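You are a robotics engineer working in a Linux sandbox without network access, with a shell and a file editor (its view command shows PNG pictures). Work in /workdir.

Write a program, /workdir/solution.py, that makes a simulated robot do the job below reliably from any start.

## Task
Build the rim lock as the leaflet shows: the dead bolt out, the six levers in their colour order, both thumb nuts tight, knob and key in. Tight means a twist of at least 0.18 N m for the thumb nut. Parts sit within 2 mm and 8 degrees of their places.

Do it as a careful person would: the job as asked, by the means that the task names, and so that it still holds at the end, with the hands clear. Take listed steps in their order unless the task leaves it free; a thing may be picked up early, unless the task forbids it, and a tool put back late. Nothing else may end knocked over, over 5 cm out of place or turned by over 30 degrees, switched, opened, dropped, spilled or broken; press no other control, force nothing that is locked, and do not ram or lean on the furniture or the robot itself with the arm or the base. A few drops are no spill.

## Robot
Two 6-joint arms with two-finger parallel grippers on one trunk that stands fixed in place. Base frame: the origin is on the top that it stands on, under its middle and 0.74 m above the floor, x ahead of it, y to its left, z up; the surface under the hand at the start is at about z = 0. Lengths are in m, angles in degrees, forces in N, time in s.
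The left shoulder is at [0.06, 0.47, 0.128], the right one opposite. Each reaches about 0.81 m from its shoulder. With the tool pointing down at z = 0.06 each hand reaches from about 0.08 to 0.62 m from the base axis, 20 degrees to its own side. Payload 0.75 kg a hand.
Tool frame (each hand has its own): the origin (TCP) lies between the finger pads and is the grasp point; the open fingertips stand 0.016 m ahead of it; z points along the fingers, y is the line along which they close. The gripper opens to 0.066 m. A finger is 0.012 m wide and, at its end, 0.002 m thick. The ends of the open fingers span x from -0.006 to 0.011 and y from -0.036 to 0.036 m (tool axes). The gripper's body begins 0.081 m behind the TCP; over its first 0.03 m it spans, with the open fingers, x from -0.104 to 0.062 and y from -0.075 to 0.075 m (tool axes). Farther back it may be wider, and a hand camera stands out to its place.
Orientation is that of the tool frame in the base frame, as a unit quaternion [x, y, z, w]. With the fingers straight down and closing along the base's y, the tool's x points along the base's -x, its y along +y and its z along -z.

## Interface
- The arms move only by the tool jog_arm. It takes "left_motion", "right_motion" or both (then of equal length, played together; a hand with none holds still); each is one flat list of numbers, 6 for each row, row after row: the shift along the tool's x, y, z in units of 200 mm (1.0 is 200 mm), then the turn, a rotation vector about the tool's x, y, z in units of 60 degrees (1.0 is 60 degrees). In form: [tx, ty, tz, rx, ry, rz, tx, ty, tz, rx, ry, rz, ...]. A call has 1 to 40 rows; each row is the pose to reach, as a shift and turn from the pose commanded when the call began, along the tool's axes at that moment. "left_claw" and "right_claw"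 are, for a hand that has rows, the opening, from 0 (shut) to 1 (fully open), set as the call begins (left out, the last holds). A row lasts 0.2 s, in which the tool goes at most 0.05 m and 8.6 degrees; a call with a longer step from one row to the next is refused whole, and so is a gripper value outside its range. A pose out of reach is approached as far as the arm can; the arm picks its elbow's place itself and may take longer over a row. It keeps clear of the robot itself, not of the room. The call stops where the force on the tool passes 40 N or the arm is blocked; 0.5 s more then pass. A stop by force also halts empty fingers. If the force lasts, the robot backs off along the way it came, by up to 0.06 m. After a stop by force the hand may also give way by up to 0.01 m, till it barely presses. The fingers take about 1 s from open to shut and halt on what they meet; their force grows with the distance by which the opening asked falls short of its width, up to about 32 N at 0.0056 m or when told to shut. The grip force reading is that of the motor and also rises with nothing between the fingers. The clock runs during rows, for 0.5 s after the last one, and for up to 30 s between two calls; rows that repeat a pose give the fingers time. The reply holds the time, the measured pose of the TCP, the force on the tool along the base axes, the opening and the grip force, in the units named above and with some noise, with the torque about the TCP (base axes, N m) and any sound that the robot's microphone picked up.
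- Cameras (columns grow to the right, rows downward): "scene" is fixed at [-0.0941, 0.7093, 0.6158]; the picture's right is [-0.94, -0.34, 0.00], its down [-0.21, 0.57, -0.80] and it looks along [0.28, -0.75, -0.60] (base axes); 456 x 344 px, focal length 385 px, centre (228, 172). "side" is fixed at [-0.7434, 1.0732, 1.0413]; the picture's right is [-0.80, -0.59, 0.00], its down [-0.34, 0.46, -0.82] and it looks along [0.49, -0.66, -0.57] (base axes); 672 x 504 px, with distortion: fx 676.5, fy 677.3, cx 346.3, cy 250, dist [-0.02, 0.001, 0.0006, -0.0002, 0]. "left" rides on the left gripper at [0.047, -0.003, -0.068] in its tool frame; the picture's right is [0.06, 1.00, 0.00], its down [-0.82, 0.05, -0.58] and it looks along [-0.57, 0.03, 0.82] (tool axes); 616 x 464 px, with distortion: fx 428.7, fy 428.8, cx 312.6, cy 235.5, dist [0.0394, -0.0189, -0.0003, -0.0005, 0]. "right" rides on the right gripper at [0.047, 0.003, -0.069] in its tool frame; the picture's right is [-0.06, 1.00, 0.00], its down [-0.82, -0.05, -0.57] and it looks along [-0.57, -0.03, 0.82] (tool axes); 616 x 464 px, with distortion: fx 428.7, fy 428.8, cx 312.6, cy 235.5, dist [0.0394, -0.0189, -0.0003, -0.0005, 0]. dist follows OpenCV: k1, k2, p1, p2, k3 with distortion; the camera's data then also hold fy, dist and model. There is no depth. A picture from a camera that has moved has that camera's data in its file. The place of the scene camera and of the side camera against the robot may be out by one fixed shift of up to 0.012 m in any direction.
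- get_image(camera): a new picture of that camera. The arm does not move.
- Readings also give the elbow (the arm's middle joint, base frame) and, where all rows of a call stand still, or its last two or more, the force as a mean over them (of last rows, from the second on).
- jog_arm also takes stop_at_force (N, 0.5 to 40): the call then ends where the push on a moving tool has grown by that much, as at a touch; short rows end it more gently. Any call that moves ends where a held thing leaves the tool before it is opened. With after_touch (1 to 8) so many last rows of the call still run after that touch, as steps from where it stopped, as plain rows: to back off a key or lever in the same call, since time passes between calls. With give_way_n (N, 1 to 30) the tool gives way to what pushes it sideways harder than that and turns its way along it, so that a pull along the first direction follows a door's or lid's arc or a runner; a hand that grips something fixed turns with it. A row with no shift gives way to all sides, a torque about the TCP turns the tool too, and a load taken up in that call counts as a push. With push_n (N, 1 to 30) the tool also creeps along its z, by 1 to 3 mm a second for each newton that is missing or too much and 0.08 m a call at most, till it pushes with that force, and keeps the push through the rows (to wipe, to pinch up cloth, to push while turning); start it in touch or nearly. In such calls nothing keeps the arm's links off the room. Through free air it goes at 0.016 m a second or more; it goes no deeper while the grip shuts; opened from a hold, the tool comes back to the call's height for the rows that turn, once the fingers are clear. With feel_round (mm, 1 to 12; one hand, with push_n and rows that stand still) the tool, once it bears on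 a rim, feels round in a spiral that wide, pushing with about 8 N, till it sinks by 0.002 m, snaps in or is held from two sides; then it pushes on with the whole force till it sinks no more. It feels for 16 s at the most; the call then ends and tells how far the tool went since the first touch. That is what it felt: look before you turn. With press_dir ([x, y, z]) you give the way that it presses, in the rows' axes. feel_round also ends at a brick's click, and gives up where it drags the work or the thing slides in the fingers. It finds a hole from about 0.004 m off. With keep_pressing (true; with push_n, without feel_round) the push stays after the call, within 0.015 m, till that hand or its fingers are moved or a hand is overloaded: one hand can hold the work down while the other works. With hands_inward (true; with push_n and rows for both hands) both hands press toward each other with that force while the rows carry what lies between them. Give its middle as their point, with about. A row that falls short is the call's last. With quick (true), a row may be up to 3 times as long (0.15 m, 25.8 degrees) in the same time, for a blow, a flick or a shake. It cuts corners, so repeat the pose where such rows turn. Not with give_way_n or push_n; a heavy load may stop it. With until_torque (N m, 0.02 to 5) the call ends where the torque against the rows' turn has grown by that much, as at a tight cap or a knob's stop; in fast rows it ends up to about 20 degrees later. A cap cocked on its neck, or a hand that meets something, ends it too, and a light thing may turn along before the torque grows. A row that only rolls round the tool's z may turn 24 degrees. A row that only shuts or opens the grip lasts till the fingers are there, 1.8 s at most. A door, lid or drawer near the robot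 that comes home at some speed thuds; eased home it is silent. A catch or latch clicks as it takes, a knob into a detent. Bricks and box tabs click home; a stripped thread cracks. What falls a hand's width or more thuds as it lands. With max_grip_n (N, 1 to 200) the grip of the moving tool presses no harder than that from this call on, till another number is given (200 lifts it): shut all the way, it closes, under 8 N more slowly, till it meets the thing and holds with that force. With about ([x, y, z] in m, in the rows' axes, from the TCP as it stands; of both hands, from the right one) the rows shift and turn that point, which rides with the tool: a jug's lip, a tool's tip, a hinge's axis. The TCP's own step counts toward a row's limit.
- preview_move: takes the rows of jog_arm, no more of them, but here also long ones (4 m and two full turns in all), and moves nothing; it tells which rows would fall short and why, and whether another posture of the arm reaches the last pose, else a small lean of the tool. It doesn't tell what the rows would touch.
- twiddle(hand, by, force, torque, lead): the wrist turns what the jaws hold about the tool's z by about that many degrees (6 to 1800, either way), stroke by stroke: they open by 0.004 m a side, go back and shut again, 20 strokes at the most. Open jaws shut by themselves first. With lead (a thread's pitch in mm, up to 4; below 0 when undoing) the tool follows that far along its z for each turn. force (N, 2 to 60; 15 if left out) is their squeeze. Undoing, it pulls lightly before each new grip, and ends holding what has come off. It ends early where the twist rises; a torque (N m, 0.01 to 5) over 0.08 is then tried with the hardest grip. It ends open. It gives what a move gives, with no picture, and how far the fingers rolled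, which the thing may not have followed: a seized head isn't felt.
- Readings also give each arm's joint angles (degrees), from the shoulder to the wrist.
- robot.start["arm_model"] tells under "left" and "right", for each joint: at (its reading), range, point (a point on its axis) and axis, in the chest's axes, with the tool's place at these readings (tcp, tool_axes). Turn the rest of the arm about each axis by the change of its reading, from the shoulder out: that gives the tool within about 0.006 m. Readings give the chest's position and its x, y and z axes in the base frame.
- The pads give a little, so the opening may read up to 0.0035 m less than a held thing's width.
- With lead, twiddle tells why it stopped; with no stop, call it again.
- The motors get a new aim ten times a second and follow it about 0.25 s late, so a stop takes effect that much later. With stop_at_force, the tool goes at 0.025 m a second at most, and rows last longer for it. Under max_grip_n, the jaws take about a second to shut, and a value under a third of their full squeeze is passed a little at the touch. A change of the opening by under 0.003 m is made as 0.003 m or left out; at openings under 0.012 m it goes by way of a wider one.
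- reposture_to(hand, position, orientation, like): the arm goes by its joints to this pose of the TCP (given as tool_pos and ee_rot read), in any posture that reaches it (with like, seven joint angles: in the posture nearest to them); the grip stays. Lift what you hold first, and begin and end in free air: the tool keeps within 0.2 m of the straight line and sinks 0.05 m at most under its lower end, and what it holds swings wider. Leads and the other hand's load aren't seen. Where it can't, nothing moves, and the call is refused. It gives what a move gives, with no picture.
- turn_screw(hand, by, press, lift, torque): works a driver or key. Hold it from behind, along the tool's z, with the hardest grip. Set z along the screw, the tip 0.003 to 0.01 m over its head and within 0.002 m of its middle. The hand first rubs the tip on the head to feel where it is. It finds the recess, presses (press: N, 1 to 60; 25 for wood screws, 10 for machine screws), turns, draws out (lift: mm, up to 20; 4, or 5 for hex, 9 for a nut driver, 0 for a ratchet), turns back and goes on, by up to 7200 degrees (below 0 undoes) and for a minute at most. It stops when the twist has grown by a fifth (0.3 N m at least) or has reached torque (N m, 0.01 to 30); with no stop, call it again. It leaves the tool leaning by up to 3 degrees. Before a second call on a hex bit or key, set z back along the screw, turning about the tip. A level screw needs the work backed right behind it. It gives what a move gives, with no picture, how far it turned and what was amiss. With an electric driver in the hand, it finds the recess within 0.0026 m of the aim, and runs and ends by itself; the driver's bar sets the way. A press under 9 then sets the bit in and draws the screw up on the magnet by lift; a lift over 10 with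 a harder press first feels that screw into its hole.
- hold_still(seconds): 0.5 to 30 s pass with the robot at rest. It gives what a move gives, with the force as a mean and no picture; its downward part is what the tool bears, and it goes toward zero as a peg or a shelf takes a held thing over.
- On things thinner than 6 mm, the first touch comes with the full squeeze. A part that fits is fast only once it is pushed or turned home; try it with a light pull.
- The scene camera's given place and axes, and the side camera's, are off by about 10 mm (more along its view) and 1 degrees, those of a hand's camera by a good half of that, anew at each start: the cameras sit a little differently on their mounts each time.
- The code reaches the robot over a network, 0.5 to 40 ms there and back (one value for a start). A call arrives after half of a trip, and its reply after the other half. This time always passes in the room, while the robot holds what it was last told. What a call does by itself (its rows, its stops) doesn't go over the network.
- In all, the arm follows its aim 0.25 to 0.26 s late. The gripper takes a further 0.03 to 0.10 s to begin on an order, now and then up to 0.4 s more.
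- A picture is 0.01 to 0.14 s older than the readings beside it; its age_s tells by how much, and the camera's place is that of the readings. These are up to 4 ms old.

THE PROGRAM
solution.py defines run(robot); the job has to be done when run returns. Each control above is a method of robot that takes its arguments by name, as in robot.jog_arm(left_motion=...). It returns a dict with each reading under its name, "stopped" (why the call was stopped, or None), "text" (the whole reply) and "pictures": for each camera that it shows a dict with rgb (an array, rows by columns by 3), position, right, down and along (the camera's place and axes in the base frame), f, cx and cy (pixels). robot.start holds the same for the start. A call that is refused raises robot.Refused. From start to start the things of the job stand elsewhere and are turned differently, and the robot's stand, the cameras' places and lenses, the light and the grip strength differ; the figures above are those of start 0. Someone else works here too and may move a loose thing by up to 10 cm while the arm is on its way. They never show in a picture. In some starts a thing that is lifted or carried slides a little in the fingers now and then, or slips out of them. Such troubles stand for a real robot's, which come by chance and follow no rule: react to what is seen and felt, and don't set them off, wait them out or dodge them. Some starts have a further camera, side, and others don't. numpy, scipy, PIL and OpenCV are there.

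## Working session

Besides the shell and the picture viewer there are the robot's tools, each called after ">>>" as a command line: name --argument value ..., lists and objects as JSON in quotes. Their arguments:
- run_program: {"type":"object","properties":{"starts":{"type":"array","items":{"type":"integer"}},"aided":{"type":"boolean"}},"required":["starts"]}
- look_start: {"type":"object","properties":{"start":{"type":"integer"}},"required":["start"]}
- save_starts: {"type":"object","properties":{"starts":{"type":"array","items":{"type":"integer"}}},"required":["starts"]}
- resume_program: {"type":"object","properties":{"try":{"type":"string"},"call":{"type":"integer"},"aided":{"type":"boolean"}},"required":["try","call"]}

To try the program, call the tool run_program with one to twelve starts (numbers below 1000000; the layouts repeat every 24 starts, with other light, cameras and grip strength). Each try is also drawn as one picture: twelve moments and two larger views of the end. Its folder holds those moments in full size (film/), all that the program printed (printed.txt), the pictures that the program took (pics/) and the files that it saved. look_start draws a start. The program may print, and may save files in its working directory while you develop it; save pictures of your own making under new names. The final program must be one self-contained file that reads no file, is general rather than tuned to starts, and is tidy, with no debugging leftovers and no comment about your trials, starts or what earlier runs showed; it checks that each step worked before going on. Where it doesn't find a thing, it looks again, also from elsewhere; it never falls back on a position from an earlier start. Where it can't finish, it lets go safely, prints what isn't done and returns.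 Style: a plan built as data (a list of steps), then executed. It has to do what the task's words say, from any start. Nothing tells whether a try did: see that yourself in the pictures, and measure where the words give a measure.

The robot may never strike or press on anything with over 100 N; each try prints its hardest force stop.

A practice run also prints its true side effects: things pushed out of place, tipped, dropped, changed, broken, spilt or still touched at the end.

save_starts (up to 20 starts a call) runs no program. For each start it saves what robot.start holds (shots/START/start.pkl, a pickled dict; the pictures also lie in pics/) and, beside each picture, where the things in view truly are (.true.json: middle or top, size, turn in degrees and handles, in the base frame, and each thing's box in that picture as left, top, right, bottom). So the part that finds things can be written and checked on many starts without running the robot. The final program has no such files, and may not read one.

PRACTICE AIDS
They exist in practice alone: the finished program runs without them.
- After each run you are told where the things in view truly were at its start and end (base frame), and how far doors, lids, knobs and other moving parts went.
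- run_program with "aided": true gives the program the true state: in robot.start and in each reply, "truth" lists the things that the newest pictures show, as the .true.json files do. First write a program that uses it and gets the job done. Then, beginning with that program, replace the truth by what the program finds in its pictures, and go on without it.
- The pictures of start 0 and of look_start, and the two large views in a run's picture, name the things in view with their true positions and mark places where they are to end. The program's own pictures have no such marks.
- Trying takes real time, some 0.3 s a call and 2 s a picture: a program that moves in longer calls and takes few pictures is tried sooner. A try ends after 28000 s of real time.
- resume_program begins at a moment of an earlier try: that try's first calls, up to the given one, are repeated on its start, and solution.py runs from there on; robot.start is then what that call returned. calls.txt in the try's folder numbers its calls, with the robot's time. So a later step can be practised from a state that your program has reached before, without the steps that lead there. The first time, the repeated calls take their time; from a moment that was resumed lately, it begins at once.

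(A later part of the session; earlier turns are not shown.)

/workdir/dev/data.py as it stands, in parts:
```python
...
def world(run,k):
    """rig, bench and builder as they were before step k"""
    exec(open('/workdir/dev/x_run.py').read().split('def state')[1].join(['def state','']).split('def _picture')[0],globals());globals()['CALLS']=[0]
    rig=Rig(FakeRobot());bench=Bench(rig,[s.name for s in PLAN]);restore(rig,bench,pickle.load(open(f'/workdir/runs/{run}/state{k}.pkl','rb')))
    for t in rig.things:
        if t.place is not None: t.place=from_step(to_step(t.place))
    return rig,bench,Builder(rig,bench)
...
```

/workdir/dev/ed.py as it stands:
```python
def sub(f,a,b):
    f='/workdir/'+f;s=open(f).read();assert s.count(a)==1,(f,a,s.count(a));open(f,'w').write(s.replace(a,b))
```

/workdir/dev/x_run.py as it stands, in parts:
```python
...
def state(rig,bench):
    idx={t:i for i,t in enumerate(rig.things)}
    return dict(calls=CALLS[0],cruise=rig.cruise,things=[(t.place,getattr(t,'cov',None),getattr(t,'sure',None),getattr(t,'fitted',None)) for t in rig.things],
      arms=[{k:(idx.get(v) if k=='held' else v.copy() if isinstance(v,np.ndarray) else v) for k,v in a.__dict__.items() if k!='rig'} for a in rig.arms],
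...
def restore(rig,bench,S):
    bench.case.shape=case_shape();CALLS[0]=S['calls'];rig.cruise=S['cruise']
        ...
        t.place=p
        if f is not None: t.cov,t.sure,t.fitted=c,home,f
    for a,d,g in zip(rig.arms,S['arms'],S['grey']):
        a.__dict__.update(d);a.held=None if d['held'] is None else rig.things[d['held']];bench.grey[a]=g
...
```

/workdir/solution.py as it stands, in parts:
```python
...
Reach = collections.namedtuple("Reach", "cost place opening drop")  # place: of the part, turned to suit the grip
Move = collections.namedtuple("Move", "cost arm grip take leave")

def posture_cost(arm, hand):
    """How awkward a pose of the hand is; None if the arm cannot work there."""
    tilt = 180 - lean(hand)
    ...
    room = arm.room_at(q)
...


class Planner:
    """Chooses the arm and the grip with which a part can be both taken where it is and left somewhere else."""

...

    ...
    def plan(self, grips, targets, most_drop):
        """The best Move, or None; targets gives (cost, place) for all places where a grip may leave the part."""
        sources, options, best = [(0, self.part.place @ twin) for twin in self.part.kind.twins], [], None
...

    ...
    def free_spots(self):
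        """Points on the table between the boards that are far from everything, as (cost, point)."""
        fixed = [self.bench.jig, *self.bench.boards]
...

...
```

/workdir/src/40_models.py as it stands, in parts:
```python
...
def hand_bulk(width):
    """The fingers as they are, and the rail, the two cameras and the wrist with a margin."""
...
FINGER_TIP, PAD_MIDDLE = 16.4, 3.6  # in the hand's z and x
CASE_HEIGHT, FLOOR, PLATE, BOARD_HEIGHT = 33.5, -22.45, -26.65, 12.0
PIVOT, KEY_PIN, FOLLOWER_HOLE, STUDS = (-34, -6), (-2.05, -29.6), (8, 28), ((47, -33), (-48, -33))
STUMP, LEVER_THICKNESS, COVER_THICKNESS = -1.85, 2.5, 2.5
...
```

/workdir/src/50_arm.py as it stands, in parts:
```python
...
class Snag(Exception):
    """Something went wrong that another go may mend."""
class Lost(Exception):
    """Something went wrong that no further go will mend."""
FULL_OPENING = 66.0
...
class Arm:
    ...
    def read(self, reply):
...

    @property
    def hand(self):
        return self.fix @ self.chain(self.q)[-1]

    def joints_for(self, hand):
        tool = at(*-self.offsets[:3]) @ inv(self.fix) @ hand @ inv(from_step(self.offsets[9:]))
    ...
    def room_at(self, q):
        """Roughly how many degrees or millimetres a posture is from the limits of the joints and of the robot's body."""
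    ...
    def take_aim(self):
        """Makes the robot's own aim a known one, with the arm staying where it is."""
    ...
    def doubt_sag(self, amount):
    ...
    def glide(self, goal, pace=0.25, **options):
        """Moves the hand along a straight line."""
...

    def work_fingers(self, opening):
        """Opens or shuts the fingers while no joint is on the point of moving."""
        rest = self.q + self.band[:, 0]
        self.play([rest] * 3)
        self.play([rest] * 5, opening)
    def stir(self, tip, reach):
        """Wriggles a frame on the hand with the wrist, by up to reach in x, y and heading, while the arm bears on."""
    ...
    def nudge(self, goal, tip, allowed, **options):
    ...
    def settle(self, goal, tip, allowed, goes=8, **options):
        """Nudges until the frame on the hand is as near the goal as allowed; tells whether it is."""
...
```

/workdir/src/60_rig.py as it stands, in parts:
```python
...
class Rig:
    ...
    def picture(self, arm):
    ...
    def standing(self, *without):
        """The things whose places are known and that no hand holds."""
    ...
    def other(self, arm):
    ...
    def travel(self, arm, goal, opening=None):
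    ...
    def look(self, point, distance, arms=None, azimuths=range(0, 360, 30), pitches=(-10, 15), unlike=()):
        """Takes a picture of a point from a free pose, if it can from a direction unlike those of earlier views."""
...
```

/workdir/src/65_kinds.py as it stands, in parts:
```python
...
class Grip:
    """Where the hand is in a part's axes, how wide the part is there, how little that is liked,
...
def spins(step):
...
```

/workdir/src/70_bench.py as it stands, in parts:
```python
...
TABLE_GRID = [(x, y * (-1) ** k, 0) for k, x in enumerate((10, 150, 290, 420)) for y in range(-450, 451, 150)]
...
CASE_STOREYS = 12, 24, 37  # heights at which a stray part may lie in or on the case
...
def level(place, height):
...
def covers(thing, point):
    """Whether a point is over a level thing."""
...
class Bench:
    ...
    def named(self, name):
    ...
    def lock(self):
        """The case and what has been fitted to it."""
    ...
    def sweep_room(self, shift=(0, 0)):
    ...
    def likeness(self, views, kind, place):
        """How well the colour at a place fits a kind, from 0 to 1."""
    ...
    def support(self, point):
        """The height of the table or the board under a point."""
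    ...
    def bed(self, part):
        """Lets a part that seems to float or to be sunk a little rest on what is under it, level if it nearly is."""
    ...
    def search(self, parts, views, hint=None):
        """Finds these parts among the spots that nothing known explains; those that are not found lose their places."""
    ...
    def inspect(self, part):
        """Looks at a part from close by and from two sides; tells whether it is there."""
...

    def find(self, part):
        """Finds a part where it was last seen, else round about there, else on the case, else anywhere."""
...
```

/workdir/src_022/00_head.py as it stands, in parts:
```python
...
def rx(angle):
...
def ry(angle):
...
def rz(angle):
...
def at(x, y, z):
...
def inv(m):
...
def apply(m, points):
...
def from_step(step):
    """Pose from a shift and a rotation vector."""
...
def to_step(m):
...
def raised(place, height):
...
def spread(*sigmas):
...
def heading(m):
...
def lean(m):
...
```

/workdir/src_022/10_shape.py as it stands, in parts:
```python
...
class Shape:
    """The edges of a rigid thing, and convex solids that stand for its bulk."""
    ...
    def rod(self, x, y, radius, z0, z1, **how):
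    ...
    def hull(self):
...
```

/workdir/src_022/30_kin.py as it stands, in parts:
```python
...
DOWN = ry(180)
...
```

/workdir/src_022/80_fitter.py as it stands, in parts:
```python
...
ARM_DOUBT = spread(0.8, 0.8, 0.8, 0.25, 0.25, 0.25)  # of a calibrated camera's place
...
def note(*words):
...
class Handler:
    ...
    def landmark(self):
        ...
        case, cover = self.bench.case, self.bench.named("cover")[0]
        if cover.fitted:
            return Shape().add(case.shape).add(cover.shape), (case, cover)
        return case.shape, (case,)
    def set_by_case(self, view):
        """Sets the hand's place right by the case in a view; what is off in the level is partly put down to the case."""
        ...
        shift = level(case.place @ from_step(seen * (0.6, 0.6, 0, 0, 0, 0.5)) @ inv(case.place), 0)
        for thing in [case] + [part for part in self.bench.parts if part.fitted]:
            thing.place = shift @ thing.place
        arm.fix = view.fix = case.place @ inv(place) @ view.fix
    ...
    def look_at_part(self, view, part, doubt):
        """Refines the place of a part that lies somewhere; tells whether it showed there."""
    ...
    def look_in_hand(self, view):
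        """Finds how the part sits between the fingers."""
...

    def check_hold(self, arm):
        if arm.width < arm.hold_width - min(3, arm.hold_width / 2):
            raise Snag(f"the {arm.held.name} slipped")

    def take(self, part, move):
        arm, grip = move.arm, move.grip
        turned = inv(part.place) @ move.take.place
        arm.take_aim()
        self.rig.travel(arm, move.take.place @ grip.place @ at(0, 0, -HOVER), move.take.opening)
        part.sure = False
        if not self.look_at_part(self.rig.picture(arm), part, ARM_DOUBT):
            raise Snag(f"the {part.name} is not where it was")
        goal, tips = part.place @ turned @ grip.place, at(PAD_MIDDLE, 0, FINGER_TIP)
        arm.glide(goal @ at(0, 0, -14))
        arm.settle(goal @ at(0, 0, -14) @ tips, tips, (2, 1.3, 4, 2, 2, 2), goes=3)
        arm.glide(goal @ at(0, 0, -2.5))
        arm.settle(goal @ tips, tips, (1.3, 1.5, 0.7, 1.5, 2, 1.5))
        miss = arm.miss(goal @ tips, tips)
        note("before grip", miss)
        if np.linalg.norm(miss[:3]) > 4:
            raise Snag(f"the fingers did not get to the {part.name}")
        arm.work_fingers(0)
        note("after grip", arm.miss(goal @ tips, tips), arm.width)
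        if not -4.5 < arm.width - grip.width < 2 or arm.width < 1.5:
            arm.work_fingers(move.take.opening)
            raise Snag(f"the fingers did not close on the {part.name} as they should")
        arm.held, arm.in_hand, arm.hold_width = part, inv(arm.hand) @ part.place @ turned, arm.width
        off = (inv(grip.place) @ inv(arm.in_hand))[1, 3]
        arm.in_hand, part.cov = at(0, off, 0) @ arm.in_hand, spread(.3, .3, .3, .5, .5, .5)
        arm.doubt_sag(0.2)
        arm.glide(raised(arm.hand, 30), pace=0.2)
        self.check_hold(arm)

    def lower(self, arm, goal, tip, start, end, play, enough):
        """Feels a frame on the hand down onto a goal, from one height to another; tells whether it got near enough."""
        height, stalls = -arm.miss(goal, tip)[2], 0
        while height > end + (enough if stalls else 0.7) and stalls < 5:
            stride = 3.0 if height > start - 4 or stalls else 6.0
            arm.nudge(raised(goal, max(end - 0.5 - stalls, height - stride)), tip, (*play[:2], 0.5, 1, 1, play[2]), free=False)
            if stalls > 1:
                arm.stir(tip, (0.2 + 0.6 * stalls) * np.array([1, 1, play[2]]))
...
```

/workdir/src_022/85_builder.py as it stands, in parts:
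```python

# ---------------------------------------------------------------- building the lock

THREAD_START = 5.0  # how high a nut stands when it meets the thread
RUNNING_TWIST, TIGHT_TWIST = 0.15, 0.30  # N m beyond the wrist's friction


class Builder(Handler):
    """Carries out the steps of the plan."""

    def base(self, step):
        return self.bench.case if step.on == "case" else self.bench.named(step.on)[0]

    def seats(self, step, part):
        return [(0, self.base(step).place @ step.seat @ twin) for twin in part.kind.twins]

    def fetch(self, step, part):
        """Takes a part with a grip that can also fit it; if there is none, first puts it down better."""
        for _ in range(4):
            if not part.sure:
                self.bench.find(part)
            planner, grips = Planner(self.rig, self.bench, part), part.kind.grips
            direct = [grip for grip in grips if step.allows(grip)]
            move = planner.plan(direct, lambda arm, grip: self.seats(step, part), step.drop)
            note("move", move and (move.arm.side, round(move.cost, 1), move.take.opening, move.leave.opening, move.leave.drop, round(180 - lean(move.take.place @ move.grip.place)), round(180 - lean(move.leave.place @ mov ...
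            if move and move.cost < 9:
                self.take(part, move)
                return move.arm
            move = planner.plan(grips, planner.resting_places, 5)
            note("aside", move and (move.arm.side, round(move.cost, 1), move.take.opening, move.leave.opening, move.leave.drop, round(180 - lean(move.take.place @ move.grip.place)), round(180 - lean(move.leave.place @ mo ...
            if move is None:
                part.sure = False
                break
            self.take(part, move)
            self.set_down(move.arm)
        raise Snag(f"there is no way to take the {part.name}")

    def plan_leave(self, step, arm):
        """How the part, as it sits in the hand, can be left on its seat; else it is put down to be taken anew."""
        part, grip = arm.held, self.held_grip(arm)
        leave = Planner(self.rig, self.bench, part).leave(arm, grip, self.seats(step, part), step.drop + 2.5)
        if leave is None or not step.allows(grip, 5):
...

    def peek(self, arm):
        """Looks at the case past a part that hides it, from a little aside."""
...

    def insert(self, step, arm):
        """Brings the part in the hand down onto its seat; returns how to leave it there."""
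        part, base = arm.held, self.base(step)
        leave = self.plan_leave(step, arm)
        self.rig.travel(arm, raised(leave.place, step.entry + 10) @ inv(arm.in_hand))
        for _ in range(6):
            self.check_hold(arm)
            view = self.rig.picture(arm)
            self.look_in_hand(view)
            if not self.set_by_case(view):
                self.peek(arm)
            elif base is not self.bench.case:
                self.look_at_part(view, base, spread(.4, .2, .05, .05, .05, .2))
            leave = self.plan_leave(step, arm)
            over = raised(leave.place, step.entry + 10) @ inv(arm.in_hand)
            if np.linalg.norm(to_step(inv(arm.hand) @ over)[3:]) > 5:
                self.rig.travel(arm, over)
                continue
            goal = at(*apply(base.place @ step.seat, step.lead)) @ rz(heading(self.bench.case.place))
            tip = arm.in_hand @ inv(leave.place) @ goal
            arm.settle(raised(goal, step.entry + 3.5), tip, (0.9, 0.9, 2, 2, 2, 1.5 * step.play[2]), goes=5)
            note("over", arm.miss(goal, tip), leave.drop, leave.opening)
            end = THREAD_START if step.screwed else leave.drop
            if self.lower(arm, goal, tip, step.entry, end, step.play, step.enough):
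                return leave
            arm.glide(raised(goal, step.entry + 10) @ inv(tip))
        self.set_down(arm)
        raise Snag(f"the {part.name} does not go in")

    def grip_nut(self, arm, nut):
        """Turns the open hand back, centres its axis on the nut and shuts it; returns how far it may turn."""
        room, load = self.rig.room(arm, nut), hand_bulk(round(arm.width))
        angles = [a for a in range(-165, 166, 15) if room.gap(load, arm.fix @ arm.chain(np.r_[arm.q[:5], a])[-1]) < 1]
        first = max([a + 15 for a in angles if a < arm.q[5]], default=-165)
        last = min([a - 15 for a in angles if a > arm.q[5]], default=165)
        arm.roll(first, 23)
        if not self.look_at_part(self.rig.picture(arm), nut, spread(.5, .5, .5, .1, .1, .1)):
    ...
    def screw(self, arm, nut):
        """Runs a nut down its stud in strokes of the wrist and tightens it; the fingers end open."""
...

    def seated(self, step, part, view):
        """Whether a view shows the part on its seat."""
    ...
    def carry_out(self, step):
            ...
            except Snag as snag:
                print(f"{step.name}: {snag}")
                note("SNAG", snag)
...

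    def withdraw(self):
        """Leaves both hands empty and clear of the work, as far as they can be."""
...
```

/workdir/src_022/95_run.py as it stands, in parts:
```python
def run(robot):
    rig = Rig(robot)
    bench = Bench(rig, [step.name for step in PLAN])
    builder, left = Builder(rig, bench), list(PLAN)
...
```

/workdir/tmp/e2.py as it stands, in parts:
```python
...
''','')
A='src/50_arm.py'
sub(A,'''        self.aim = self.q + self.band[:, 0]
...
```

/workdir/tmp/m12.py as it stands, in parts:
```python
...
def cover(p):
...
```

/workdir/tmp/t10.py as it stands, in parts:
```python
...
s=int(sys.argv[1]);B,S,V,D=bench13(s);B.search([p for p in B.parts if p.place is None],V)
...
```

```bash
cd /workdir && cat > tmp/e3.py <<'E'
import sys;sys.path.insert(0,'dev')
from ed import sub
B='src/70_bench.py'
t=open(B).read();t=t[:t.index('    def find(self, part):')]+'''    def ever_wider(self, hints):
        """Views of the likely points, then of the room, then of all the table; each lot with its point."""
        for hint in hints:
            views = []
            for _ in range(3):
                views += filter(None, [self.rig.look(hint, 250, unlike=views)])
            yield views, hint
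        yield self.sweep_room((20, 20)), None
        yield list(filter(None, [self.rig.look(point, 250) for point in TABLE_GRID])), None

    def find(self, part):
        """Finds a part where it was last seen, else round about there, else on the case, else anywhere."""
        hints, self.duds = [] if part.place is None else [apply(part.place, part.kind.middle)], []
        if hints and self.inspect(part):
            return
        for views, hint in self.ever_wider(hints + [self.case.place[:3, 3] - (0, 0, 10)]):
            for _ in range(3):
                self.search([other for other in self.parts if other.place is None], views, hint)
                if part.place is None:
                    break
                point = apply(part.place, part.kind.middle)
                if self.inspect(part):
                    return
                self.duds.append((part.kind, point))
        raise Lost(f"the {part.name} was not found")
'''
open(B,'w').write(t)
E
python3 tmp/e3.py
cat > src/75_planner.py <<'E'


# ---------------------------------------------------------------- choosing grips

HOVER = 35  # from so far back the hand looks at what it is about to take
Reach = collections.namedtuple("Reach", "cost place opening short")  # the part, turned to suit the grip; the hand stays short
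Move = collections.namedtuple("Move", "cost arm grip take leave")


def posture_cost(arm, hand):
    """How awkward a pose of the hand is; None if the arm cannot work there."""
    tilt = 180 - lean(hand)
    q = arm.joints_for(hand) if tilt < 72 else None
    room = arm.room_at(q)
    if room < 4 or arm.room_at(arm.joints_for(raised(hand, 45))) < 2:
        return None
    return (tilt / 30) ** 2 + max(0, 1 - room / 25) + (max(0, 70 - q[2]) / 30) ** 2 + abs(q[5]) / 400


class Planner:
    """Chooses the arm and the grip with which a part can be both taken where it is and left somewhere else."""

    def __init__(self, rig, bench, part):
        self.rig, self.bench, self.part = rig, bench, part
        self.rooms = {arm: rig.room(arm, part) for arm in rig.arms}

    def ranked(self, arm, grip, places):
        costs = [(posture_cost(arm, place @ grip.place), extra, place) for extra, place in places]
        return sorted([(cost + extra, place) for cost, extra, place in costs if cost is not None], key=lambda c: c[0])

    def best(self, arm, grip, ranked, margins, shorts, least_gap=0.5):
        """The cheapest of the ranked places at which the hand has room, opened by a margin and short by a height."""
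        room, best = self.rooms[arm], None
        for cost, place in ranked:
            for (k, margin), (short, extra) in itertools.product(enumerate(margins), shorts):
                opening, hand = min(FULL_OPENING, grip.width + 2 * margin), raised(place, short) @ grip.place
                least = cost + 0.4 * k + extra
                if best and least >= best.cost:
                    continue
                gap = room.gap(hand_bulk(opening), hand)
                total = least + 0.5 * max(0, 3 - gap)
                if gap > least_gap and (not best or total < best.cost):
                    ways = raised(hand, 15), raised(hand, 40), hand @ at(0, 0, -HOVER)
                    if all(room.gap(hand_bulk(opening), way) > least_gap for way in ways):
                        best = Reach(total, place, opening, short)
        return best

    def leave(self, arm, grip, targets, most_drop):
        """The best way to leave the part at a target; for one that is in the hand, less room will do."""
        drops = [(drop, drop / 4) for drop in (0, 1.5, 3, 5, 7, 9.5, 11, 12.5) if drop <= most_drop]
        margins, least_gap = ((3, 2, 1.2), 0) if arm.held else ((3, 2), 0.5)
        return self.best(arm, grip, self.ranked(arm, grip, targets), margins, drops, least_gap)

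    def plan(self, grips, targets, most_drop):
        """The best Move, or None; targets gives (cost, place) for all places where a grip may leave the part."""
        sources, options, best = [(0, self.part.place @ twin) for twin in self.part.kind.twins], [], None
        for arm, grip in itertools.product(self.rig.arms, grips):
            takes = self.ranked(arm, grip, sources)
            places = takes and targets(grip)
            if places:
                options.append((grip.cost + takes[0][0] + min(cost for cost, _ in places), arm, grip, takes, places))
        for least, arm, grip, takes, places in sorted(options, key=lambda option: option[0]):
            if best and least >= best.cost:
                break
            take = self.best(arm, grip, takes, (7, 4.5, 2.5), [(0, 0), (1, 1.5), (2, 3)])
            leave = take and self.leave(arm, grip, places, most_drop)
            if leave and (not best or grip.cost + take.cost + leave.cost < best.cost):
                best = Move(grip.cost + take.cost + leave.cost, arm, grip, take, leave)
        return best

    @functools.cached_property
    def free_spots(self):
        """Points on the table between the boards that are far from everything, as (cost, point)."""
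        fixed, reach = [self.bench.jig, *self.bench.boards], self.part.kind.size / 2
        table = ConvexHull(np.vstack([apply(thing.place, thing.shape.hull)[:, :2] for thing in fixed])).equations
        post, spots = Shape().rod(0, 0, 0.5, 1, 40), []
        for x, y in itertools.product(range(100, 401, 15), range(-330, 331, 15)):
            if (table @ (x, y, 1)).max() < -10:
                gap = min(thing.shape.gap(post, inv(thing.place) @ at(x, y, 0)) for thing in self.rig.standing(self.part)[1:])
                spots.append((max(0, 50 - gap + reach) / 15 + np.hypot(x - 260, y) / 300, gap, (x, y)))
        chosen = []
        for cost, gap, point in sorted(spots):
            if gap > 0.7 * reach + 8 and all(np.hypot(*np.subtract(point, p)) > 50 for _, p in chosen):
                chosen.append((cost, point))
        return chosen[:8]

    def resting_places(self, grip):
        """Where a grip can let the part go on the table so that it comes to stand; failing that, so that it lies
        a quarter turn nearer to that, or as it did before."""
        kind, back = self.part.kind, -grip.place[:3, 2]
        slant, before = np.degrees(np.arccos(np.clip(back[2], -1, 1))), lean(self.part.place)

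        def tipped(angle):
            return ry(-angle) @ rz(-np.degrees(np.arctan2(back[1], back[0]))) @ at(*-kind.middle)

        options = [(angle / 12, angle, 0) for angle in range(0, grip.topple + 1, 4) if angle < slant + 2]
        options += [(25, 88, 88)] * int(before > 115) + [(40, before, before)]
        options = sorted((cost + ((slant - angle) / 30) ** 2, angle, end) for cost, angle, end in options
                         if abs(slant - angle) < 70)
        places = []
        for cost, angle, end in options[:4]:
            low = kind.shape.hull[apply(tipped(angle), kind.shape.hull)[:, 2].argmin()]
            pivoted = at(*(apply(tipped(end), low) * (1, 1, 0) - apply(tipped(angle), low))) @ tipped(angle)
            places += [(cost + extra, at(*point, 0) @ spin @ pivoted) for extra, point in self.free_spots for spin in spins(45)]
        return places


E
cat > tmp/e4.py <<'E'
import sys;sys.path.insert(0,'dev')
from ed import sub
F='src/80_fitter.py'
sub(F,'''        if cover.fitted:
''','''        if cover.seat is not None:
''')
sub(F,'''        for thing in [case] + [part for part in self.bench.parts if part.fitted]:
''','''        for thing in self.bench.lock():
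''')
t=open(F).read();t=t[:t.index('    def check_hold')]+'''    def check_hold(self, arm):
        if arm.lost_hold:
            raise Snag(f"the {arm.held.name} slipped")

    def grasp(self, part, move):
        """Looks at a part from just above it and shuts the fingers on it."""
        arm, grip, short = move.arm, move.grip, move.take.short
        turned = inv(part.place) @ move.take.place
        arm.take_aim()
        self.rig.travel(arm, move.take.place @ grip.place @ at(0, 0, -HOVER), move.take.opening)
        part.sure = False
        if not self.look_at_part(self.rig.picture(arm), part, ARM_DOUBT):
            raise Snag(f"the {part.name} is not where it was")
        tips = at(PAD_MIDDLE, 0, FINGER_TIP)
        goal = raised(part.place, short) @ turned @ grip.place @ tips
        arm.glide(goal @ at(0, 0, -14) @ inv(tips))
        arm.settle(goal @ at(0, 0, -14), tips, (2, 1.3, 4, 2, 2, 2), goes=3)
        arm.glide(goal @ at(0, 0, -2.5) @ inv(tips))
        if short:
            # a thin part is taken with the fingertips resting on what it lies on
            arm.settle(raised(goal, 1), tips, (1.3, 1.3, 1.5, 1.5, 2, 1.5), goes=4)
            for _ in range(2):
                arm.nudge(raised(goal, -short - 0.5), tips, (1, 1, 1, 1.5, 2, 1.5), free=False)
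        else:
            arm.settle(goal, tips, (1.3, 1.5, 0.7, 1.5, 2, 1.5))
        note("before grip", arm.miss(goal, tips), short, arm.force)
        if np.linalg.norm(arm.miss(goal, tips)[:3]) > 4:
            raise Snag(f"the fingers did not get to the {part.name}")
        arm.work_fingers(0, relax=not short)
        note("after grip", arm.miss(goal, tips), arm.width)
        if not -4.5 < arm.width - grip.width < 2 or arm.width < 1.5:
            raise Snag(f"the fingers did not close on the {part.name} as they should")
        arm.held, arm.in_hand, arm.hold_width = part, inv(arm.hand) @ part.place @ turned, arm.width
        off = (inv(grip.place) @ inv(arm.in_hand))[1, 3]
        arm.in_hand, part.cov, part.grip = at(0, off, 0) @ arm.in_hand, spread(.3, .3, .3, .5, .5, .5), grip
        arm.doubt_sag(0.2)

    def take(self, part, move):
        self.grasp(part, move)
        move.arm.glide(raised(move.arm.hand, 30), pace=0.2)
        self.check_hold(move.arm)

    def lower(self, arm, goal, tip, start, end, play, enough):
        """Feels a frame on the hand down onto a goal, from one height to another; tells whether it got near enough."""
        height, stalls = -arm.miss(goal, tip)[2], 0
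        while height > end + (enough if stalls else 0.7) and stalls < 5:
            stride = 3.0 if height > start - 4 or stalls else 6.0
            arm.nudge(raised(goal, max(end - 0.5 - stalls, height - stride)), tip, (*play[:2], 0.5, 1, 1, play[2]), free=False)
            if stalls > 1:
                arm.stir(tip, (0.2 + 0.6 * stalls) * np.array([1, 1, play[2]]))
            self.check_hold(arm)
            last, height = height, -arm.miss(goal, tip)[2]
            note("  lower", stalls, arm.miss(goal, tip), arm.force)
            stalls = 0 if last - height > 1 else stalls + 1
        return height < end + enough

    def let_go(self, arm, opening, place):
        arm.work_fingers(opening)
        arm.held.place, arm.held = place, None
        arm.doubt_sag(0.2)

    def back_off(self, arm):
        arm.glide(arm.hand @ at(0, 0, -HOVER - 5))

    def held_grip(self, arm):
        return Grip(inv(arm.in_hand), round(arm.hold_width + 1), topple=arm.held.grip.topple)

    def set_down(self, arm):
        """Puts the part in the hand on a free spot of the table, as upright as it can."""
        part = arm.held
        self.look_in_hand(self.rig.picture(arm))
        planner, grip = Planner(self.rig, self.bench, part), self.held_grip(arm)
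        leave = planner.leave(arm, grip, planner.resting_places(grip), 7)
        if leave is None:
            raise Lost(f"there is no place to put the {part.name} down")
        note("set down", to_step(leave.place), lean(leave.place), leave.short, 180 - lean(leave.place @ grip.place))
        self.rig.travel(arm, raised(leave.place, 20) @ grip.place)
        self.check_hold(arm)
        goal = at(*leave.place[:3, 3])
        tip = arm.in_hand @ inv(leave.place) @ goal
        arm.glide(raised(goal, leave.short + 6) @ inv(tip))
        self.lower(arm, goal, tip, 6, leave.short - 1.5, (3, 3, 5), 4)
        self.let_go(arm, leave.opening + 4, leave.place)
        self.back_off(arm)

    def recover(self, arm):
        """Gets a hand clear after a snag, with nothing in it."""
        arm.take_aim()
        if arm.held and arm.lost_hold:
            part, place = arm.held, arm.hand @ arm.in_hand
            point = apply(place, part.kind.middle)
            floor = CASE_STOREYS[1] if covers(self.bench.case, point) else self.bench.support(point)
            part.place, arm.held = raised(place, min(0, floor + 6 - point[2])), None
        if not arm.held and arm.width > 1 and arm.gripping:
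            arm.work_fingers(arm.width + 7)
        if arm.hand[2, 3] < 100:
            arm.glide(raised(arm.hand, 35))
        if arm.held:
            self.set_down(arm)
'''
open(F,'w').write(t)
A='src/50_arm.py'
sub(A,'''    def work_fingers(self, opening):
        """Opens or shuts the fingers while no joint is on the point of moving."""
        rest = self.q + self.band[:, 0]
''','''    def work_fingers(self, opening, relax=True):
        """Opens or shuts the fingers; if relaxed first, no joint is then on the point of moving."""
        rest = self.q + self.band[:, 0] if relax else self.aim
''')
sub(A,'''    def joints_for(self, hand):''','''    @property
    def lost_hold(self):
        return self.width < self.hold_width - min(3, self.hold_width / 2)

    def joints_for(self, hand):''')
E
python3 tmp/e4.py
cat > tmp/e5.py <<'E'
import sys;sys.path.insert(0,'dev')
from ed import sub
F='src/85_builder.py'
t=open(F).read()
peek=t[t.index('    def peek'):t.index('    def insert')]
nuts=t[t.index('    def grip_nut'):t.index('    def seated')]
withdraw=t[t.index('    def withdraw'):]
new='''

# ---------------------------------------------------------------- building the lock

THREAD_START = 5.0  # how high a nut stands when it meets the thread
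RUNNING_TWIST, TIGHT_TWIST = 0.15, 0.30  # N m beyond the wrist's friction
GUIDED_TO = 4.0  # the height down to which a part keeps to the one that it passes through


class Builder(Handler):
    """Carries out the steps of the plan."""

    def base(self, step):
        return self.bench.case if step.on == "case" else self.bench.named(step.on)[0]

    def seats(self, step, part):
        return [(0, self.base(step).place @ step.seat @ twin) for twin in part.kind.twins]

    def fetch(self, step, part):
        """Takes a part with a grip that can also fit it; if there is no good one, first puts it down better."""
        for go in range(5):
            if go:
                self.bench.find(part)
            planner, grips = Planner(self.rig, self.bench, part), part.kind.grips
            move = planner.plan(list(filter(step.allows, grips)), lambda grip: self.seats(step, part), step.drop)
            note("move", move and (move.arm.side, round(move.cost, 1), move.take.opening, move.take.short, move.leave.opening, move.leave.short, round(180 - lean(move.take.place @ move.grip.place)), round(180 - lean(move.leave.place @ move.grip.place))))
            aside = None if move and move.cost < 12 + 8 * go else planner.plan(grips, planner.resting_places, 5)
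            note("aside", aside and (aside.arm.side, round(aside.cost, 1), aside.take.opening, aside.take.short, aside.leave.opening, aside.leave.short, round(180 - lean(aside.take.place @ aside.grip.place)), round(180 - lean(aside.leave.place @ aside.grip.place))))
            if move and not (aside and aside.cost < move.cost):
                self.take(part, move)
                return move.arm
            if not aside:
                break
            self.take(part, aside)
            self.set_down(aside.arm)
        raise Snag(f"there is no way to take the {part.name}")

    def plan_leave(self, step, arm):
        """How the part, as it sits in the hand, can be left on its seat; else it is put down to be taken anew."""
        part, grip = arm.held, self.held_grip(arm)
        leave = Planner(self.rig, self.bench, part).leave(arm, grip, self.seats(step, part), step.drop + min(step.drop, 2.5))
        if leave is None or not step.allows(grip, 5):
            self.set_down(arm)
            raise Snag(f"the {part.name} sat badly in the fingers")
        return leave

'''+peek+'''    def insert(self, step, arm):
        """Brings the part in the hand down onto its seat; returns how to leave it there."""
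        base, case = self.base(step), self.bench.case
        guide = self.bench.named(step.through)[0] if step.through else base
        leave = self.plan_leave(step, arm)
        self.rig.travel(arm, raised(leave.place, step.entry + 10) @ inv(arm.in_hand))
        for _ in range(6):
            self.check_hold(arm)
            view = self.rig.picture(arm)
            self.look_in_hand(view)
            if not self.set_by_case(view):
                self.peek(arm)
            elif guide is not case:
                self.look_at_part(view, guide, spread(.5, .4, .05, .05, .05, .4))
            leave = self.plan_leave(step, arm)
            over = raised(leave.place, step.entry + 10) @ inv(arm.in_hand)
            if np.linalg.norm(to_step(inv(arm.hand) @ over)[3:]) > 5:
                self.rig.travel(arm, over)
                continue
            goal = at(*apply(base.place @ step.seat, step.lead)) @ rz(heading(case.place))
            tip, end = arm.in_hand @ inv(leave.place) @ goal, THREAD_START if step.screwed else leave.short
            stages = [(goal, end, step.enough)]
            if step.through:
                stages.insert(0, (level(guide.place @ inv(case.place @ guide.seat) @ goal, goal[2, 3]), GUIDED_TO, 1.2))
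            arm.settle(raised(stages[0][0], step.entry + 3.5), tip, (0.9, 0.9, 2, 2, 2, 1.5 * step.play[2]), goes=5)
            note("over", arm.miss(goal, tip), leave.short, leave.opening)
            if all(self.lower(arm, aim, tip, step.entry, height, step.play, enough) for aim, height, enough in stages):
                if step.slides:
                    arm.settle(raised(goal, end + 0.5), tip, (0.5, 1, 2, 3, 3, 3), goes=3, free=False)
                    note("slid", arm.miss(goal, tip))
                return leave
            arm.glide(raised(goal, step.entry + 10) @ inv(tip))
        self.set_down(arm)
        raise Snag(f"the {arm.held.name if arm.held else step.name} does not go in")

'''.replace('{arm.held.name if arm.held else step.name}','{step.name}')+nuts+'''    def off_seat(self, part, seat):
        """The step from a seat in the case's axes to the part's place, about the part's middle."""
        middle = at(*part.kind.middle)
        misses = [to_step(inv(self.bench.case.place @ seat @ middle) @ part.place @ twin @ middle) for twin in part.kind.twins]
        return min(misses, key=lambda miss: miss[3:] @ miss[3:])

    def see_seat(self, part, seat, view):
        """How far a view shows the part off a seat; None if it does not show there."""
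        self.set_by_case(view)
        part.place, part.cov = self.bench.case.place @ seat, spread(1.2, 1, 0.7, 2, 2, 2)
        if not self.look_at_part(view, part, 0) or self.bench.likeness([view], part.kind, part.place) < 0.25:
            return None
        miss = to_step(inv(self.bench.case.place @ seat @ at(*part.kind.middle)) @ part.place @ at(*part.kind.middle))
        note("seated", miss, self.bench.likeness([view], part.kind, part.place))
        turned = rz(miss[5] * (len(part.kind.twins) == 1))
        part.place = self.bench.case.place @ seat @ at(*part.kind.middle) @ at(*miss[:2], 0) @ turned @ at(*-part.kind.middle)
        return miss

    def look_at_seat(self, part, seat, earlier=()):
        point = apply(self.bench.case.place @ seat, part.kind.patch).mean(axis=0)
        return self.rig.look(point, 140 + part.kind.size / 2, unlike=earlier)

    def seated(self, step, part, views=()):
        """Whether the part is on its seat, by the views given or by one more; if so, it belongs to the lock from now on."""
        seat, views = self.base(step).seat @ step.seat, list(views)
        for k in range(len(views) + 1):
            view = views[k] if k < len(views) else self.look_at_seat(part, seat, views)
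            miss = view and self.see_seat(part, seat, view)
            if miss is not None and np.all(-step.shortfall < miss) and np.all(miss < SEAT_LIMITS):
                part.seat = seat
                return True
        return False

    def on_thread(self, step, nut):
        miss = self.off_seat(nut, step.seat)
        return np.linalg.norm(miss[:2]) < 3 and miss[2] < THREAD_START + 2.5 and lean(nut.place) < 12

    def fit(self, step):
        """Takes a part, brings it to its seat and checks that it sits there."""
        part = min((part for part in self.bench.named(step.name) if part.seat is None), key=lambda part: part.place is None)
        if not part.sure:
            last = part.place
            if last is not None and not step.screwed and np.linalg.norm(self.off_seat(part, self.base(step).seat @ step.seat)[:2]) < 6:
                if self.seated(step, part):
                    return
            part.place = last
            self.bench.find(part)
        if step.screwed and self.on_thread(step, part):
            part.place = level(part.place, part.place[2, 3])
            move = Planner(self.rig, self.bench, part).plan(list(filter(step.allows, part.kind.grips)),
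                                                            lambda grip: self.seats(step, part), 0)
            if move is None:
                raise Lost("the nut on its stud is out of reach")
            arm = move.arm
            self.grasp(part, move)
        else:
            arm = self.fetch(step, part)
            leave = self.insert(step, arm)
        if step.screwed:
            self.screw(arm, part)
        else:
            self.let_go(arm, leave.opening, leave.place)
        self.back_off(arm)
        if not self.seated(step, part, [self.rig.picture(arm)]):
            raise Snag(f"the {part.name} does not sit right")

    def push_out(self, step):
        """Where a bolt has come to lie too far in, the shut fingertips push it out by a face of its head."""
        part, views, tips = self.bench.named(step.name)[0], [], at(PAD_MIDDLE, 0, FINGER_TIP)
        for _ in range(6):
            views += filter(None, [self.look_at_seat(part, part.seat, views[-1:])])
            miss = self.see_seat(part, part.seat, views[-1]) if views else None
            if miss is None:
                continue
            if miss[0] > -1:
                return
            start = at(step.face - 7, 0, 12)
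            options = [(posture_cost(arm, part.place @ start @ spin @ DOWN @ inv(tips)), arm, start @ spin @ DOWN)
                       for arm in self.rig.arms for spin in (rz(90), rz(-90))]
            _, arm, start = min((option for option in options if option[0] is not None), key=lambda option: option[0])
            arm.take_aim()
            self.rig.travel(arm, raised(part.place @ start @ inv(tips), 25), 0)
            arm.work_fingers(0)
            self.set_by_case(self.rig.picture(arm))
            arm.settle(raised(part.place @ start, 14), tips, (1.5, 1, 3, 2, 2, 2), goes=3)
            arm.glide(part.place @ start @ inv(tips))
            arm.settle(part.place @ start, tips, (1.5, 1.5, 1, 2, 2, 2), goes=3)
            touch = part.shape.gap(hand_bulk(0), start @ inv(tips))
            goal = part.place @ at(touch - miss[0], 0, 0) @ start
            for _ in range(5):
                left = (inv(part.place) @ (goal - arm.hand @ tips)[:, 3])[0]
                note("push", left, arm.miss(goal, tips), arm.force)
                if left < 0.3:
                    break
                arm.nudge(goal, tips, (1.5, 0.4, 1, 2, 2, 2), free=False)
            arm.glide(raised(part.place @ start @ inv(tips), 30))
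        raise Lost(f"the {part.name} does not come out far enough")

    def carry_out(self, step):
        for _ in range(8):
            try:
                for arm in self.rig.arms if self.snagged else ():
                    self.recover(arm)
                self.snagged = False
                return step.action(self, step)
            except Snag as snag:
                print(f"{step.name}: {snag}")
                note("SNAG", snag)
                self.snagged = True
        raise Lost(f"the {step.name} could not be fitted")

'''+withdraw
open(F,'w').write(new)
E
python3 tmp/e5.py
cat > src/90_plan.py <<'E'
# ---------------------------------------------------------------- the plan

SEAT_LIMITS = np.array([1.7, 1.7, 2, 4.5, 4.5, 6])


class FitStep:
    """A part goes down onto its seat, which is given in the axes of the thing that it sits on.

    entry: its height when it first meets something; lead: the point of it that is aimed; play: its room in x, y and heading;
    drop: how far it may fall into place; enough: how near it must get; through: a part that it passes through;
    slides: nothing holds it along x; pushed: a later step pushes it out along x; pitches: those of the grips that will do.
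    """
    action = staticmethod(Builder.fit)

    def __init__(self, name, on, seat, entry, lead=(0, 0, 0), play=(0.5, 0.5, 1.5), drop=3, enough=2.5, through=None,
                 slides=False, pushed=False, pitches=(-90, 90), screwed=False):
        self.name, self.on, self.seat, self.entry, self.lead, self.play = name, on, seat, entry, lead, play
        self.drop, self.enough, self.through, self.slides = drop, enough, through, slides
        self.pitches, self.screwed = pitches, screwed
        self.shortfall = SEAT_LIMITS + (3 * pushed, 0, 0, 0, 0, 0)

    def allows(self, grip, slack=1):
        return self.pitches[0] - slack < grip.pitch < self.pitches[1] + slack and grip.place[2, 2] < -0.5


class PushStep:
    """A bolt is pushed out to its seat, if need be, by the face at this x of its own."""
    action = staticmethod(Builder.push_out)

    def __init__(self, name, face):
        self.name, self.face = name, face


LEVER_ORDER = "red", "white", "blue", "black", "green", "purple"
BOLT_OUT, LATCH_OUT = PushStep("dead bolt", 22.3), PushStep("latch", 9.1)
PLAN = [
    FitStep("dead bolt", "case", at(15.87, -6, FLOOR), 22.45, lead=(44, 0, 0), play=(0.6, 0.4, 0.7), slides=True, pushed=True),
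    BOLT_OUT,
    *[FitStep(colour + " lever", "dead bolt", at(STUMP - 47.9, 0, 3 + 2.5 * k), 19.45 - 2.5 * k, lead=(47.9, 0, 0),
              play=(0.4, 0.8, 0.8)) for k, colour in enumerate(LEVER_ORDER)],
    FitStep("key bush", "case", at(*KEY_PIN, FLOOR), 18.4, play=(0.5, 0.5, 5), drop=9),
    FitStep("packing washer", "case", at(*PIVOT, FLOOR + 18), 4.5, play=(0.8, 0.8, 5)),
    FitStep("latch", "case", at(30.4, 28, FLOOR), 22.45, lead=(30, 0, 0), play=(0.6, 0.4, 0.7), drop=10, slides=True, pushed=True),
    LATCH_OUT,
    FitStep("latch spring", "case", at(-31.3, 28, -10.4), 5.7, play=(0.6, 0.5, 2), slides=True),
    FitStep("follower", "case", at(*FOLLOWER_HOLE, FLOOR), 16.8, play=(0.4, 0.4, 2), drop=0, enough=1.6, through="latch"),
    LATCH_OUT,
    BOLT_OUT,
    FitStep("cover", "case", at(0, 0, 0), 12, lead=(0, -33, 0), play=(0.5, 0.5, 0.4)),
    *[FitStep("thumb nut", "case", at(*stud, COVER_THICKNESS), 9.5, play=(0.5, 0.5, 5), enough=1.8, pitches=(0, 0), screwed=True)
      for stud in STUDS],
    FitStep("key", "cover", at(*KEY_PIN, -14), 16.5, play=(0.4, 0.4, 1)),
    FitStep("knob", "follower", at(0, 0, 3.2), 34.3, play=(0.4, 0.4, 3), pitches=(20, 60)),
]
PART_NAMES = [step.name for step in PLAN if isinstance(step, FitStep)]


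E
sed -i 's/Bench(rig, \[step.name for step in PLAN\])/Bench(rig, PART_NAMES)/' src/95_run.py
sed -i 's/\[s.name for s in PLAN\]/PART_NAMES/' dev/x_run.py dev/data.py
cat src/95_run.py | head -5
```

```text
def run(robot):
    rig = Rig(robot)
    bench = Bench(rig, PART_NAMES)
```

```bash
cd /workdir && ls src && cat > tmp/e6.py <<'E'
import sys;sys.path.insert(0,'dev')
from ed import sub
F='src/85_builder.py'
sub(F,'''        misses = [to_step(inv(self.bench.case.place @ seat @ middle) @ part.place @ twin @ middle) for twin in part.kind.twins]
        return min(misses, key=lambda miss: miss[3:] @ miss[3:])
''','''        return to_step(inv(self.bench.case.place @ seat @ middle) @ part.place @ middle)
''')
sub(F,'''        miss = to_step(inv(self.bench.case.place @ seat @ at(*part.kind.middle)) @ part.place @ at(*part.kind.middle))
''','''        miss, middle = self.off_seat(part, seat), at(*part.kind.middle)
''')
sub(F,'''seat @ at(*part.kind.middle) @ at(*miss[:2], 0) @ turned @ at(*-part.kind.middle)''','''seat @ middle @ at(*miss[:2], 0) @ turned @ inv(middle)''')
sub(F,'''        if not part.sure:
            last = part.place
            if last is not None and not step.screwed and np.linalg.norm(self.off_seat(part, self.base(step).seat @ step.seat)[:2]) < 6:
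                if self.seated(step, part):
                    return
            part.place = last
            self.bench.find(part)
''','''        if not part.sure:
            last, seat = part.place, self.base(step).seat @ step.seat
            near = last is not None and np.linalg.norm(self.off_seat(part, seat)[:2]) < 6
            if near and not step.screwed and self.seated(step, part):
                return
            part.place = last
            self.bench.find(part)
        part.sure = False
''')
sub('src/80_fitter.py','''        part.sure = False
''','')
X='dev/x_run.py'
sub(X,"getattr(t,'fitted',None))","t.seat)")
sub(X,"        if f is not None: t.cov,t.sure,t.fitted=c,home,f\n","""        if home is not None: t.cov,t.sure=c,home
        if isinstance(f,np.ndarray): t.seat=f
        elif f: t.seat=inv(S['things'][1][0])@p
    for h,b in zip(bench.holders,bench.boards): h.place=b.place
""")
E
python3 tmp/e6.py; ./mk.sh 99; python3 -m pyflakes solution.py 2>/dev/null | head; ls -t tmp/*.py | head -30; grep -l bench13 tmp/*.py
```

```text
00_head.py
10_shape.py
20_picture.py
25_chart.py
30_kin.py
40_models.py
50_arm.py
52_view.py
55_calib.py
60_rig.py
65_kinds.py
70_bench.py
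75_planner.py
80_fitter.py
85_builder.py
90_plan.py
95_run.py
tmp/e6.py
tmp/e5.py
tmp/e4.py
tmp/e3.py
tmp/e2.py
tmp/l.py
tmp/e1.py
tmp/r.py
tmp/pl.py
tmp/cov2.py
tmp/cov.py
tmp/m12.py
tmp/p3.py
tmp/p2.py
tmp/p1.py
tmp/t11.py
tmp/t10.py
tmp/t9.py
tmp/t8.py
tmp/t6.py
tmp/t7.py
tmp/t5.py
tmp/t2.py
tmp/t4.py
tmp/t3.py
tmp/t1.py
tmp/m11.py
tmp/m10.py
tmp/m9.py
tmp/m8.py
tmp/t10.py
tmp/t5.py
tmp/t6.py
tmp/t7.py
tmp/t8.py
```

```bash
cd /workdir && cat tmp/pl.py; ls tmp/bench*.pkl | wc -l
```

```text
exec(open('/workdir/dev/data.py').read())
import time
for run,k,st in (('022_start4',7,[267.09,-340.51,5.27,4.94,122.13,130.91]),('022_start6',11,[173.39,-362.5,8.78,7.53,-127.19,126.65])):
    rig,bench,b=world(run,k);step=PLAN[k];part=bench.parts[k];part.place=from_step(st);bench.bed(part);print(part.place)
    pl=Planner(rig,bench,part);print([(round(c,1),p) for c,p in pl.free_spots])
    arm=rig.arms[1]
    for g in part.kind.grips[::1 if k==7 else 5]:
        t=pl.ranked(arm,g,[(0,part.place@tw) for tw in part.kind.twins])
        if not t: continue
        r=pl.resting_places(arm,g);tk=pl.best(arm,g,t,(7,4.5,2.5),[0]);lv=r and pl.leave(arm,g,r,5)
        if r or k==11: print(round(g.pitch),len(t),[(round(180-lean(p@g.place)),round(pl.rooms[arm].gap(hand_bulk(g.width+5),p@g.place),1)) for c,p in t[:6]],len(r),tk and round(tk.cost,1),lv and round(lv.cost,1))
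9
```

```bash
cd /workdir && cat tmp/t10.py | head -30; ls tmp/bench*.pkl; cat > tmp/pl.py <<'E'
exec(open('/workdir/dev/data.py').read())
import time
def d(m): return m and (m.arm.side,round(m.cost,1),'take',m.take.opening,m.take.short,'tilt',round(180-lean(m.take.place@m.grip.place)),'leave',m.leave.opening,m.leave.short,'tilt',round(180-lean(m.leave.place@m.grip.place)),'lean',round(lean(m.leave.place)),m.leave.place[:2,3].round())
def lay(part,x,y,yaw,R,z=0):
    T=rz(yaw)@R@at(*-part.kind.middle);return at(x,y,z-apply(T,part.shape.hull)[:,2].min())@T
def test(run,k,name,place,tag=''):
    rig,bench,b=world(run,k);step=[s for s in PLAN if s.name==name][0];part=bench.named(name)[0]
    if place is not None: part.place=place(part);bench.bed(part)
    t=time.time();pl=Planner(rig,bench,part)
    m=pl.plan(list(filter(step.allows,part.kind.grips)),lambda g:b.seats(step,part),step.drop)
    a=pl.plan(part.kind.grips,pl.resting_places,5)
    print(name,tag,len(pl.free_spots),f'{time.time()-t:.1f}s\n   direct',d(m),'\n   aside',d(a))
if __name__=='__main__':
  test('022_start4',7,'key bush',lambda p:from_step([267.09,-340.51,5.27,4.94,122.13,130.91]))
  test('022_start6',11,'follower',lambda p:from_step([173.39,-362.5,8.78,7.53,-127.19,126.65]))
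  test('022_start0',11,'follower',None);test('022_start16',9,'latch',None)
  for name,k,R,tag in (('red lever',1,np.eye(4),'flat'),('red lever',1,rx(180),'flipped'),('latch',9,rx(180),'flipped'),('latch',9,rx(90),'side'),('dead bolt',0,rx(180),'flipped'),('dead bolt',0,rx(-90),'side'),('packing washer',8,np.eye(4),''),('key',13,ry(90),'lying'),('key',13,ry(-90),'lying'),('thumb nut',13,rx(180),'flipped'),('follower',11,rx(180),'flipped'),('cover',12,np.eye(4),''),('latch spring',10,np.eye(4),'')):
    for yaw in (10,130,250): test('022_start0',k,name,lambda p:lay(p,300,-10,yaw,R),f'{tag} {yaw}')
E
python3 tmp/pl.py 2>&1 | sed 's/np.float64//g' | cut -c1-140 | paste - - - | sed 's/  */ /g' | cut -c1-260
```

```text
exec(open('/workdir/dev/data.py').read())
s=int(sys.argv[1]);B,S,V,D=bench13(s);B.search([p for p in B.parts if p.place is None],V)
for step in PLAN:
    part=next(p for p in B.named(step.name) if not p.fitted and p.name==step.name);base=B.case if step.on=='case' else B.named(step.on)[0]
    if step.name in sys.argv[2:]:
        print(step.name,to_step(part.place))
        for what,places in(('take',[part.place@tw for tw in part.kind.twins]),('leave',[base.place@step.seat@tw for tw in part.kind.twins])):
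            res=[]
            for arm in B.rig.arms:
                own=[t.name for t in B.rig.standing(part) for c in t.shape.corners]+['other']*30;room=B.rig.room(arm,part)
                for g in part.kind.grips:
                    for M in places:
                        H=M@g.place
                        if lean(H)<150: continue
                        c=posture_cost(arm,H);hb=hand_bulk(g.width+4)
                        S=np.maximum(room.separations(hb,H),hb.separations(room,inv(H)).T);i,j=np.unravel_index(S.argmin(),S.shape)
                        res.append((float(round(S.min(),1)),arm.side,round(heading(H)),round(180-lean(H)),c if c is None else float(round(c,1)),own[i],int(i),int(j)))
            print(what);[print('   ',r) for r in sorted(res,key=lambda r:-r[0])[:6]]
    part.place=base.place@step.seat;part.fitted=True
tmp/bench12.pkl
tmp/bench13.pkl
tmp/bench16.pkl
tmp/bench17.pkl
tmp/bench19.pkl
tmp/bench20.pkl
tmp/bench22.pkl
tmp/bench23.pkl
tmp/bench6.pkl
Traceback (most recent call last):	 File "/workdir/tmp/pl.py", line 14, in <module>	 test('022_start4',7,'key bush',lambda p:from_step([267.09,-340.51,5.27,4.94,122.13,130.91]))
```

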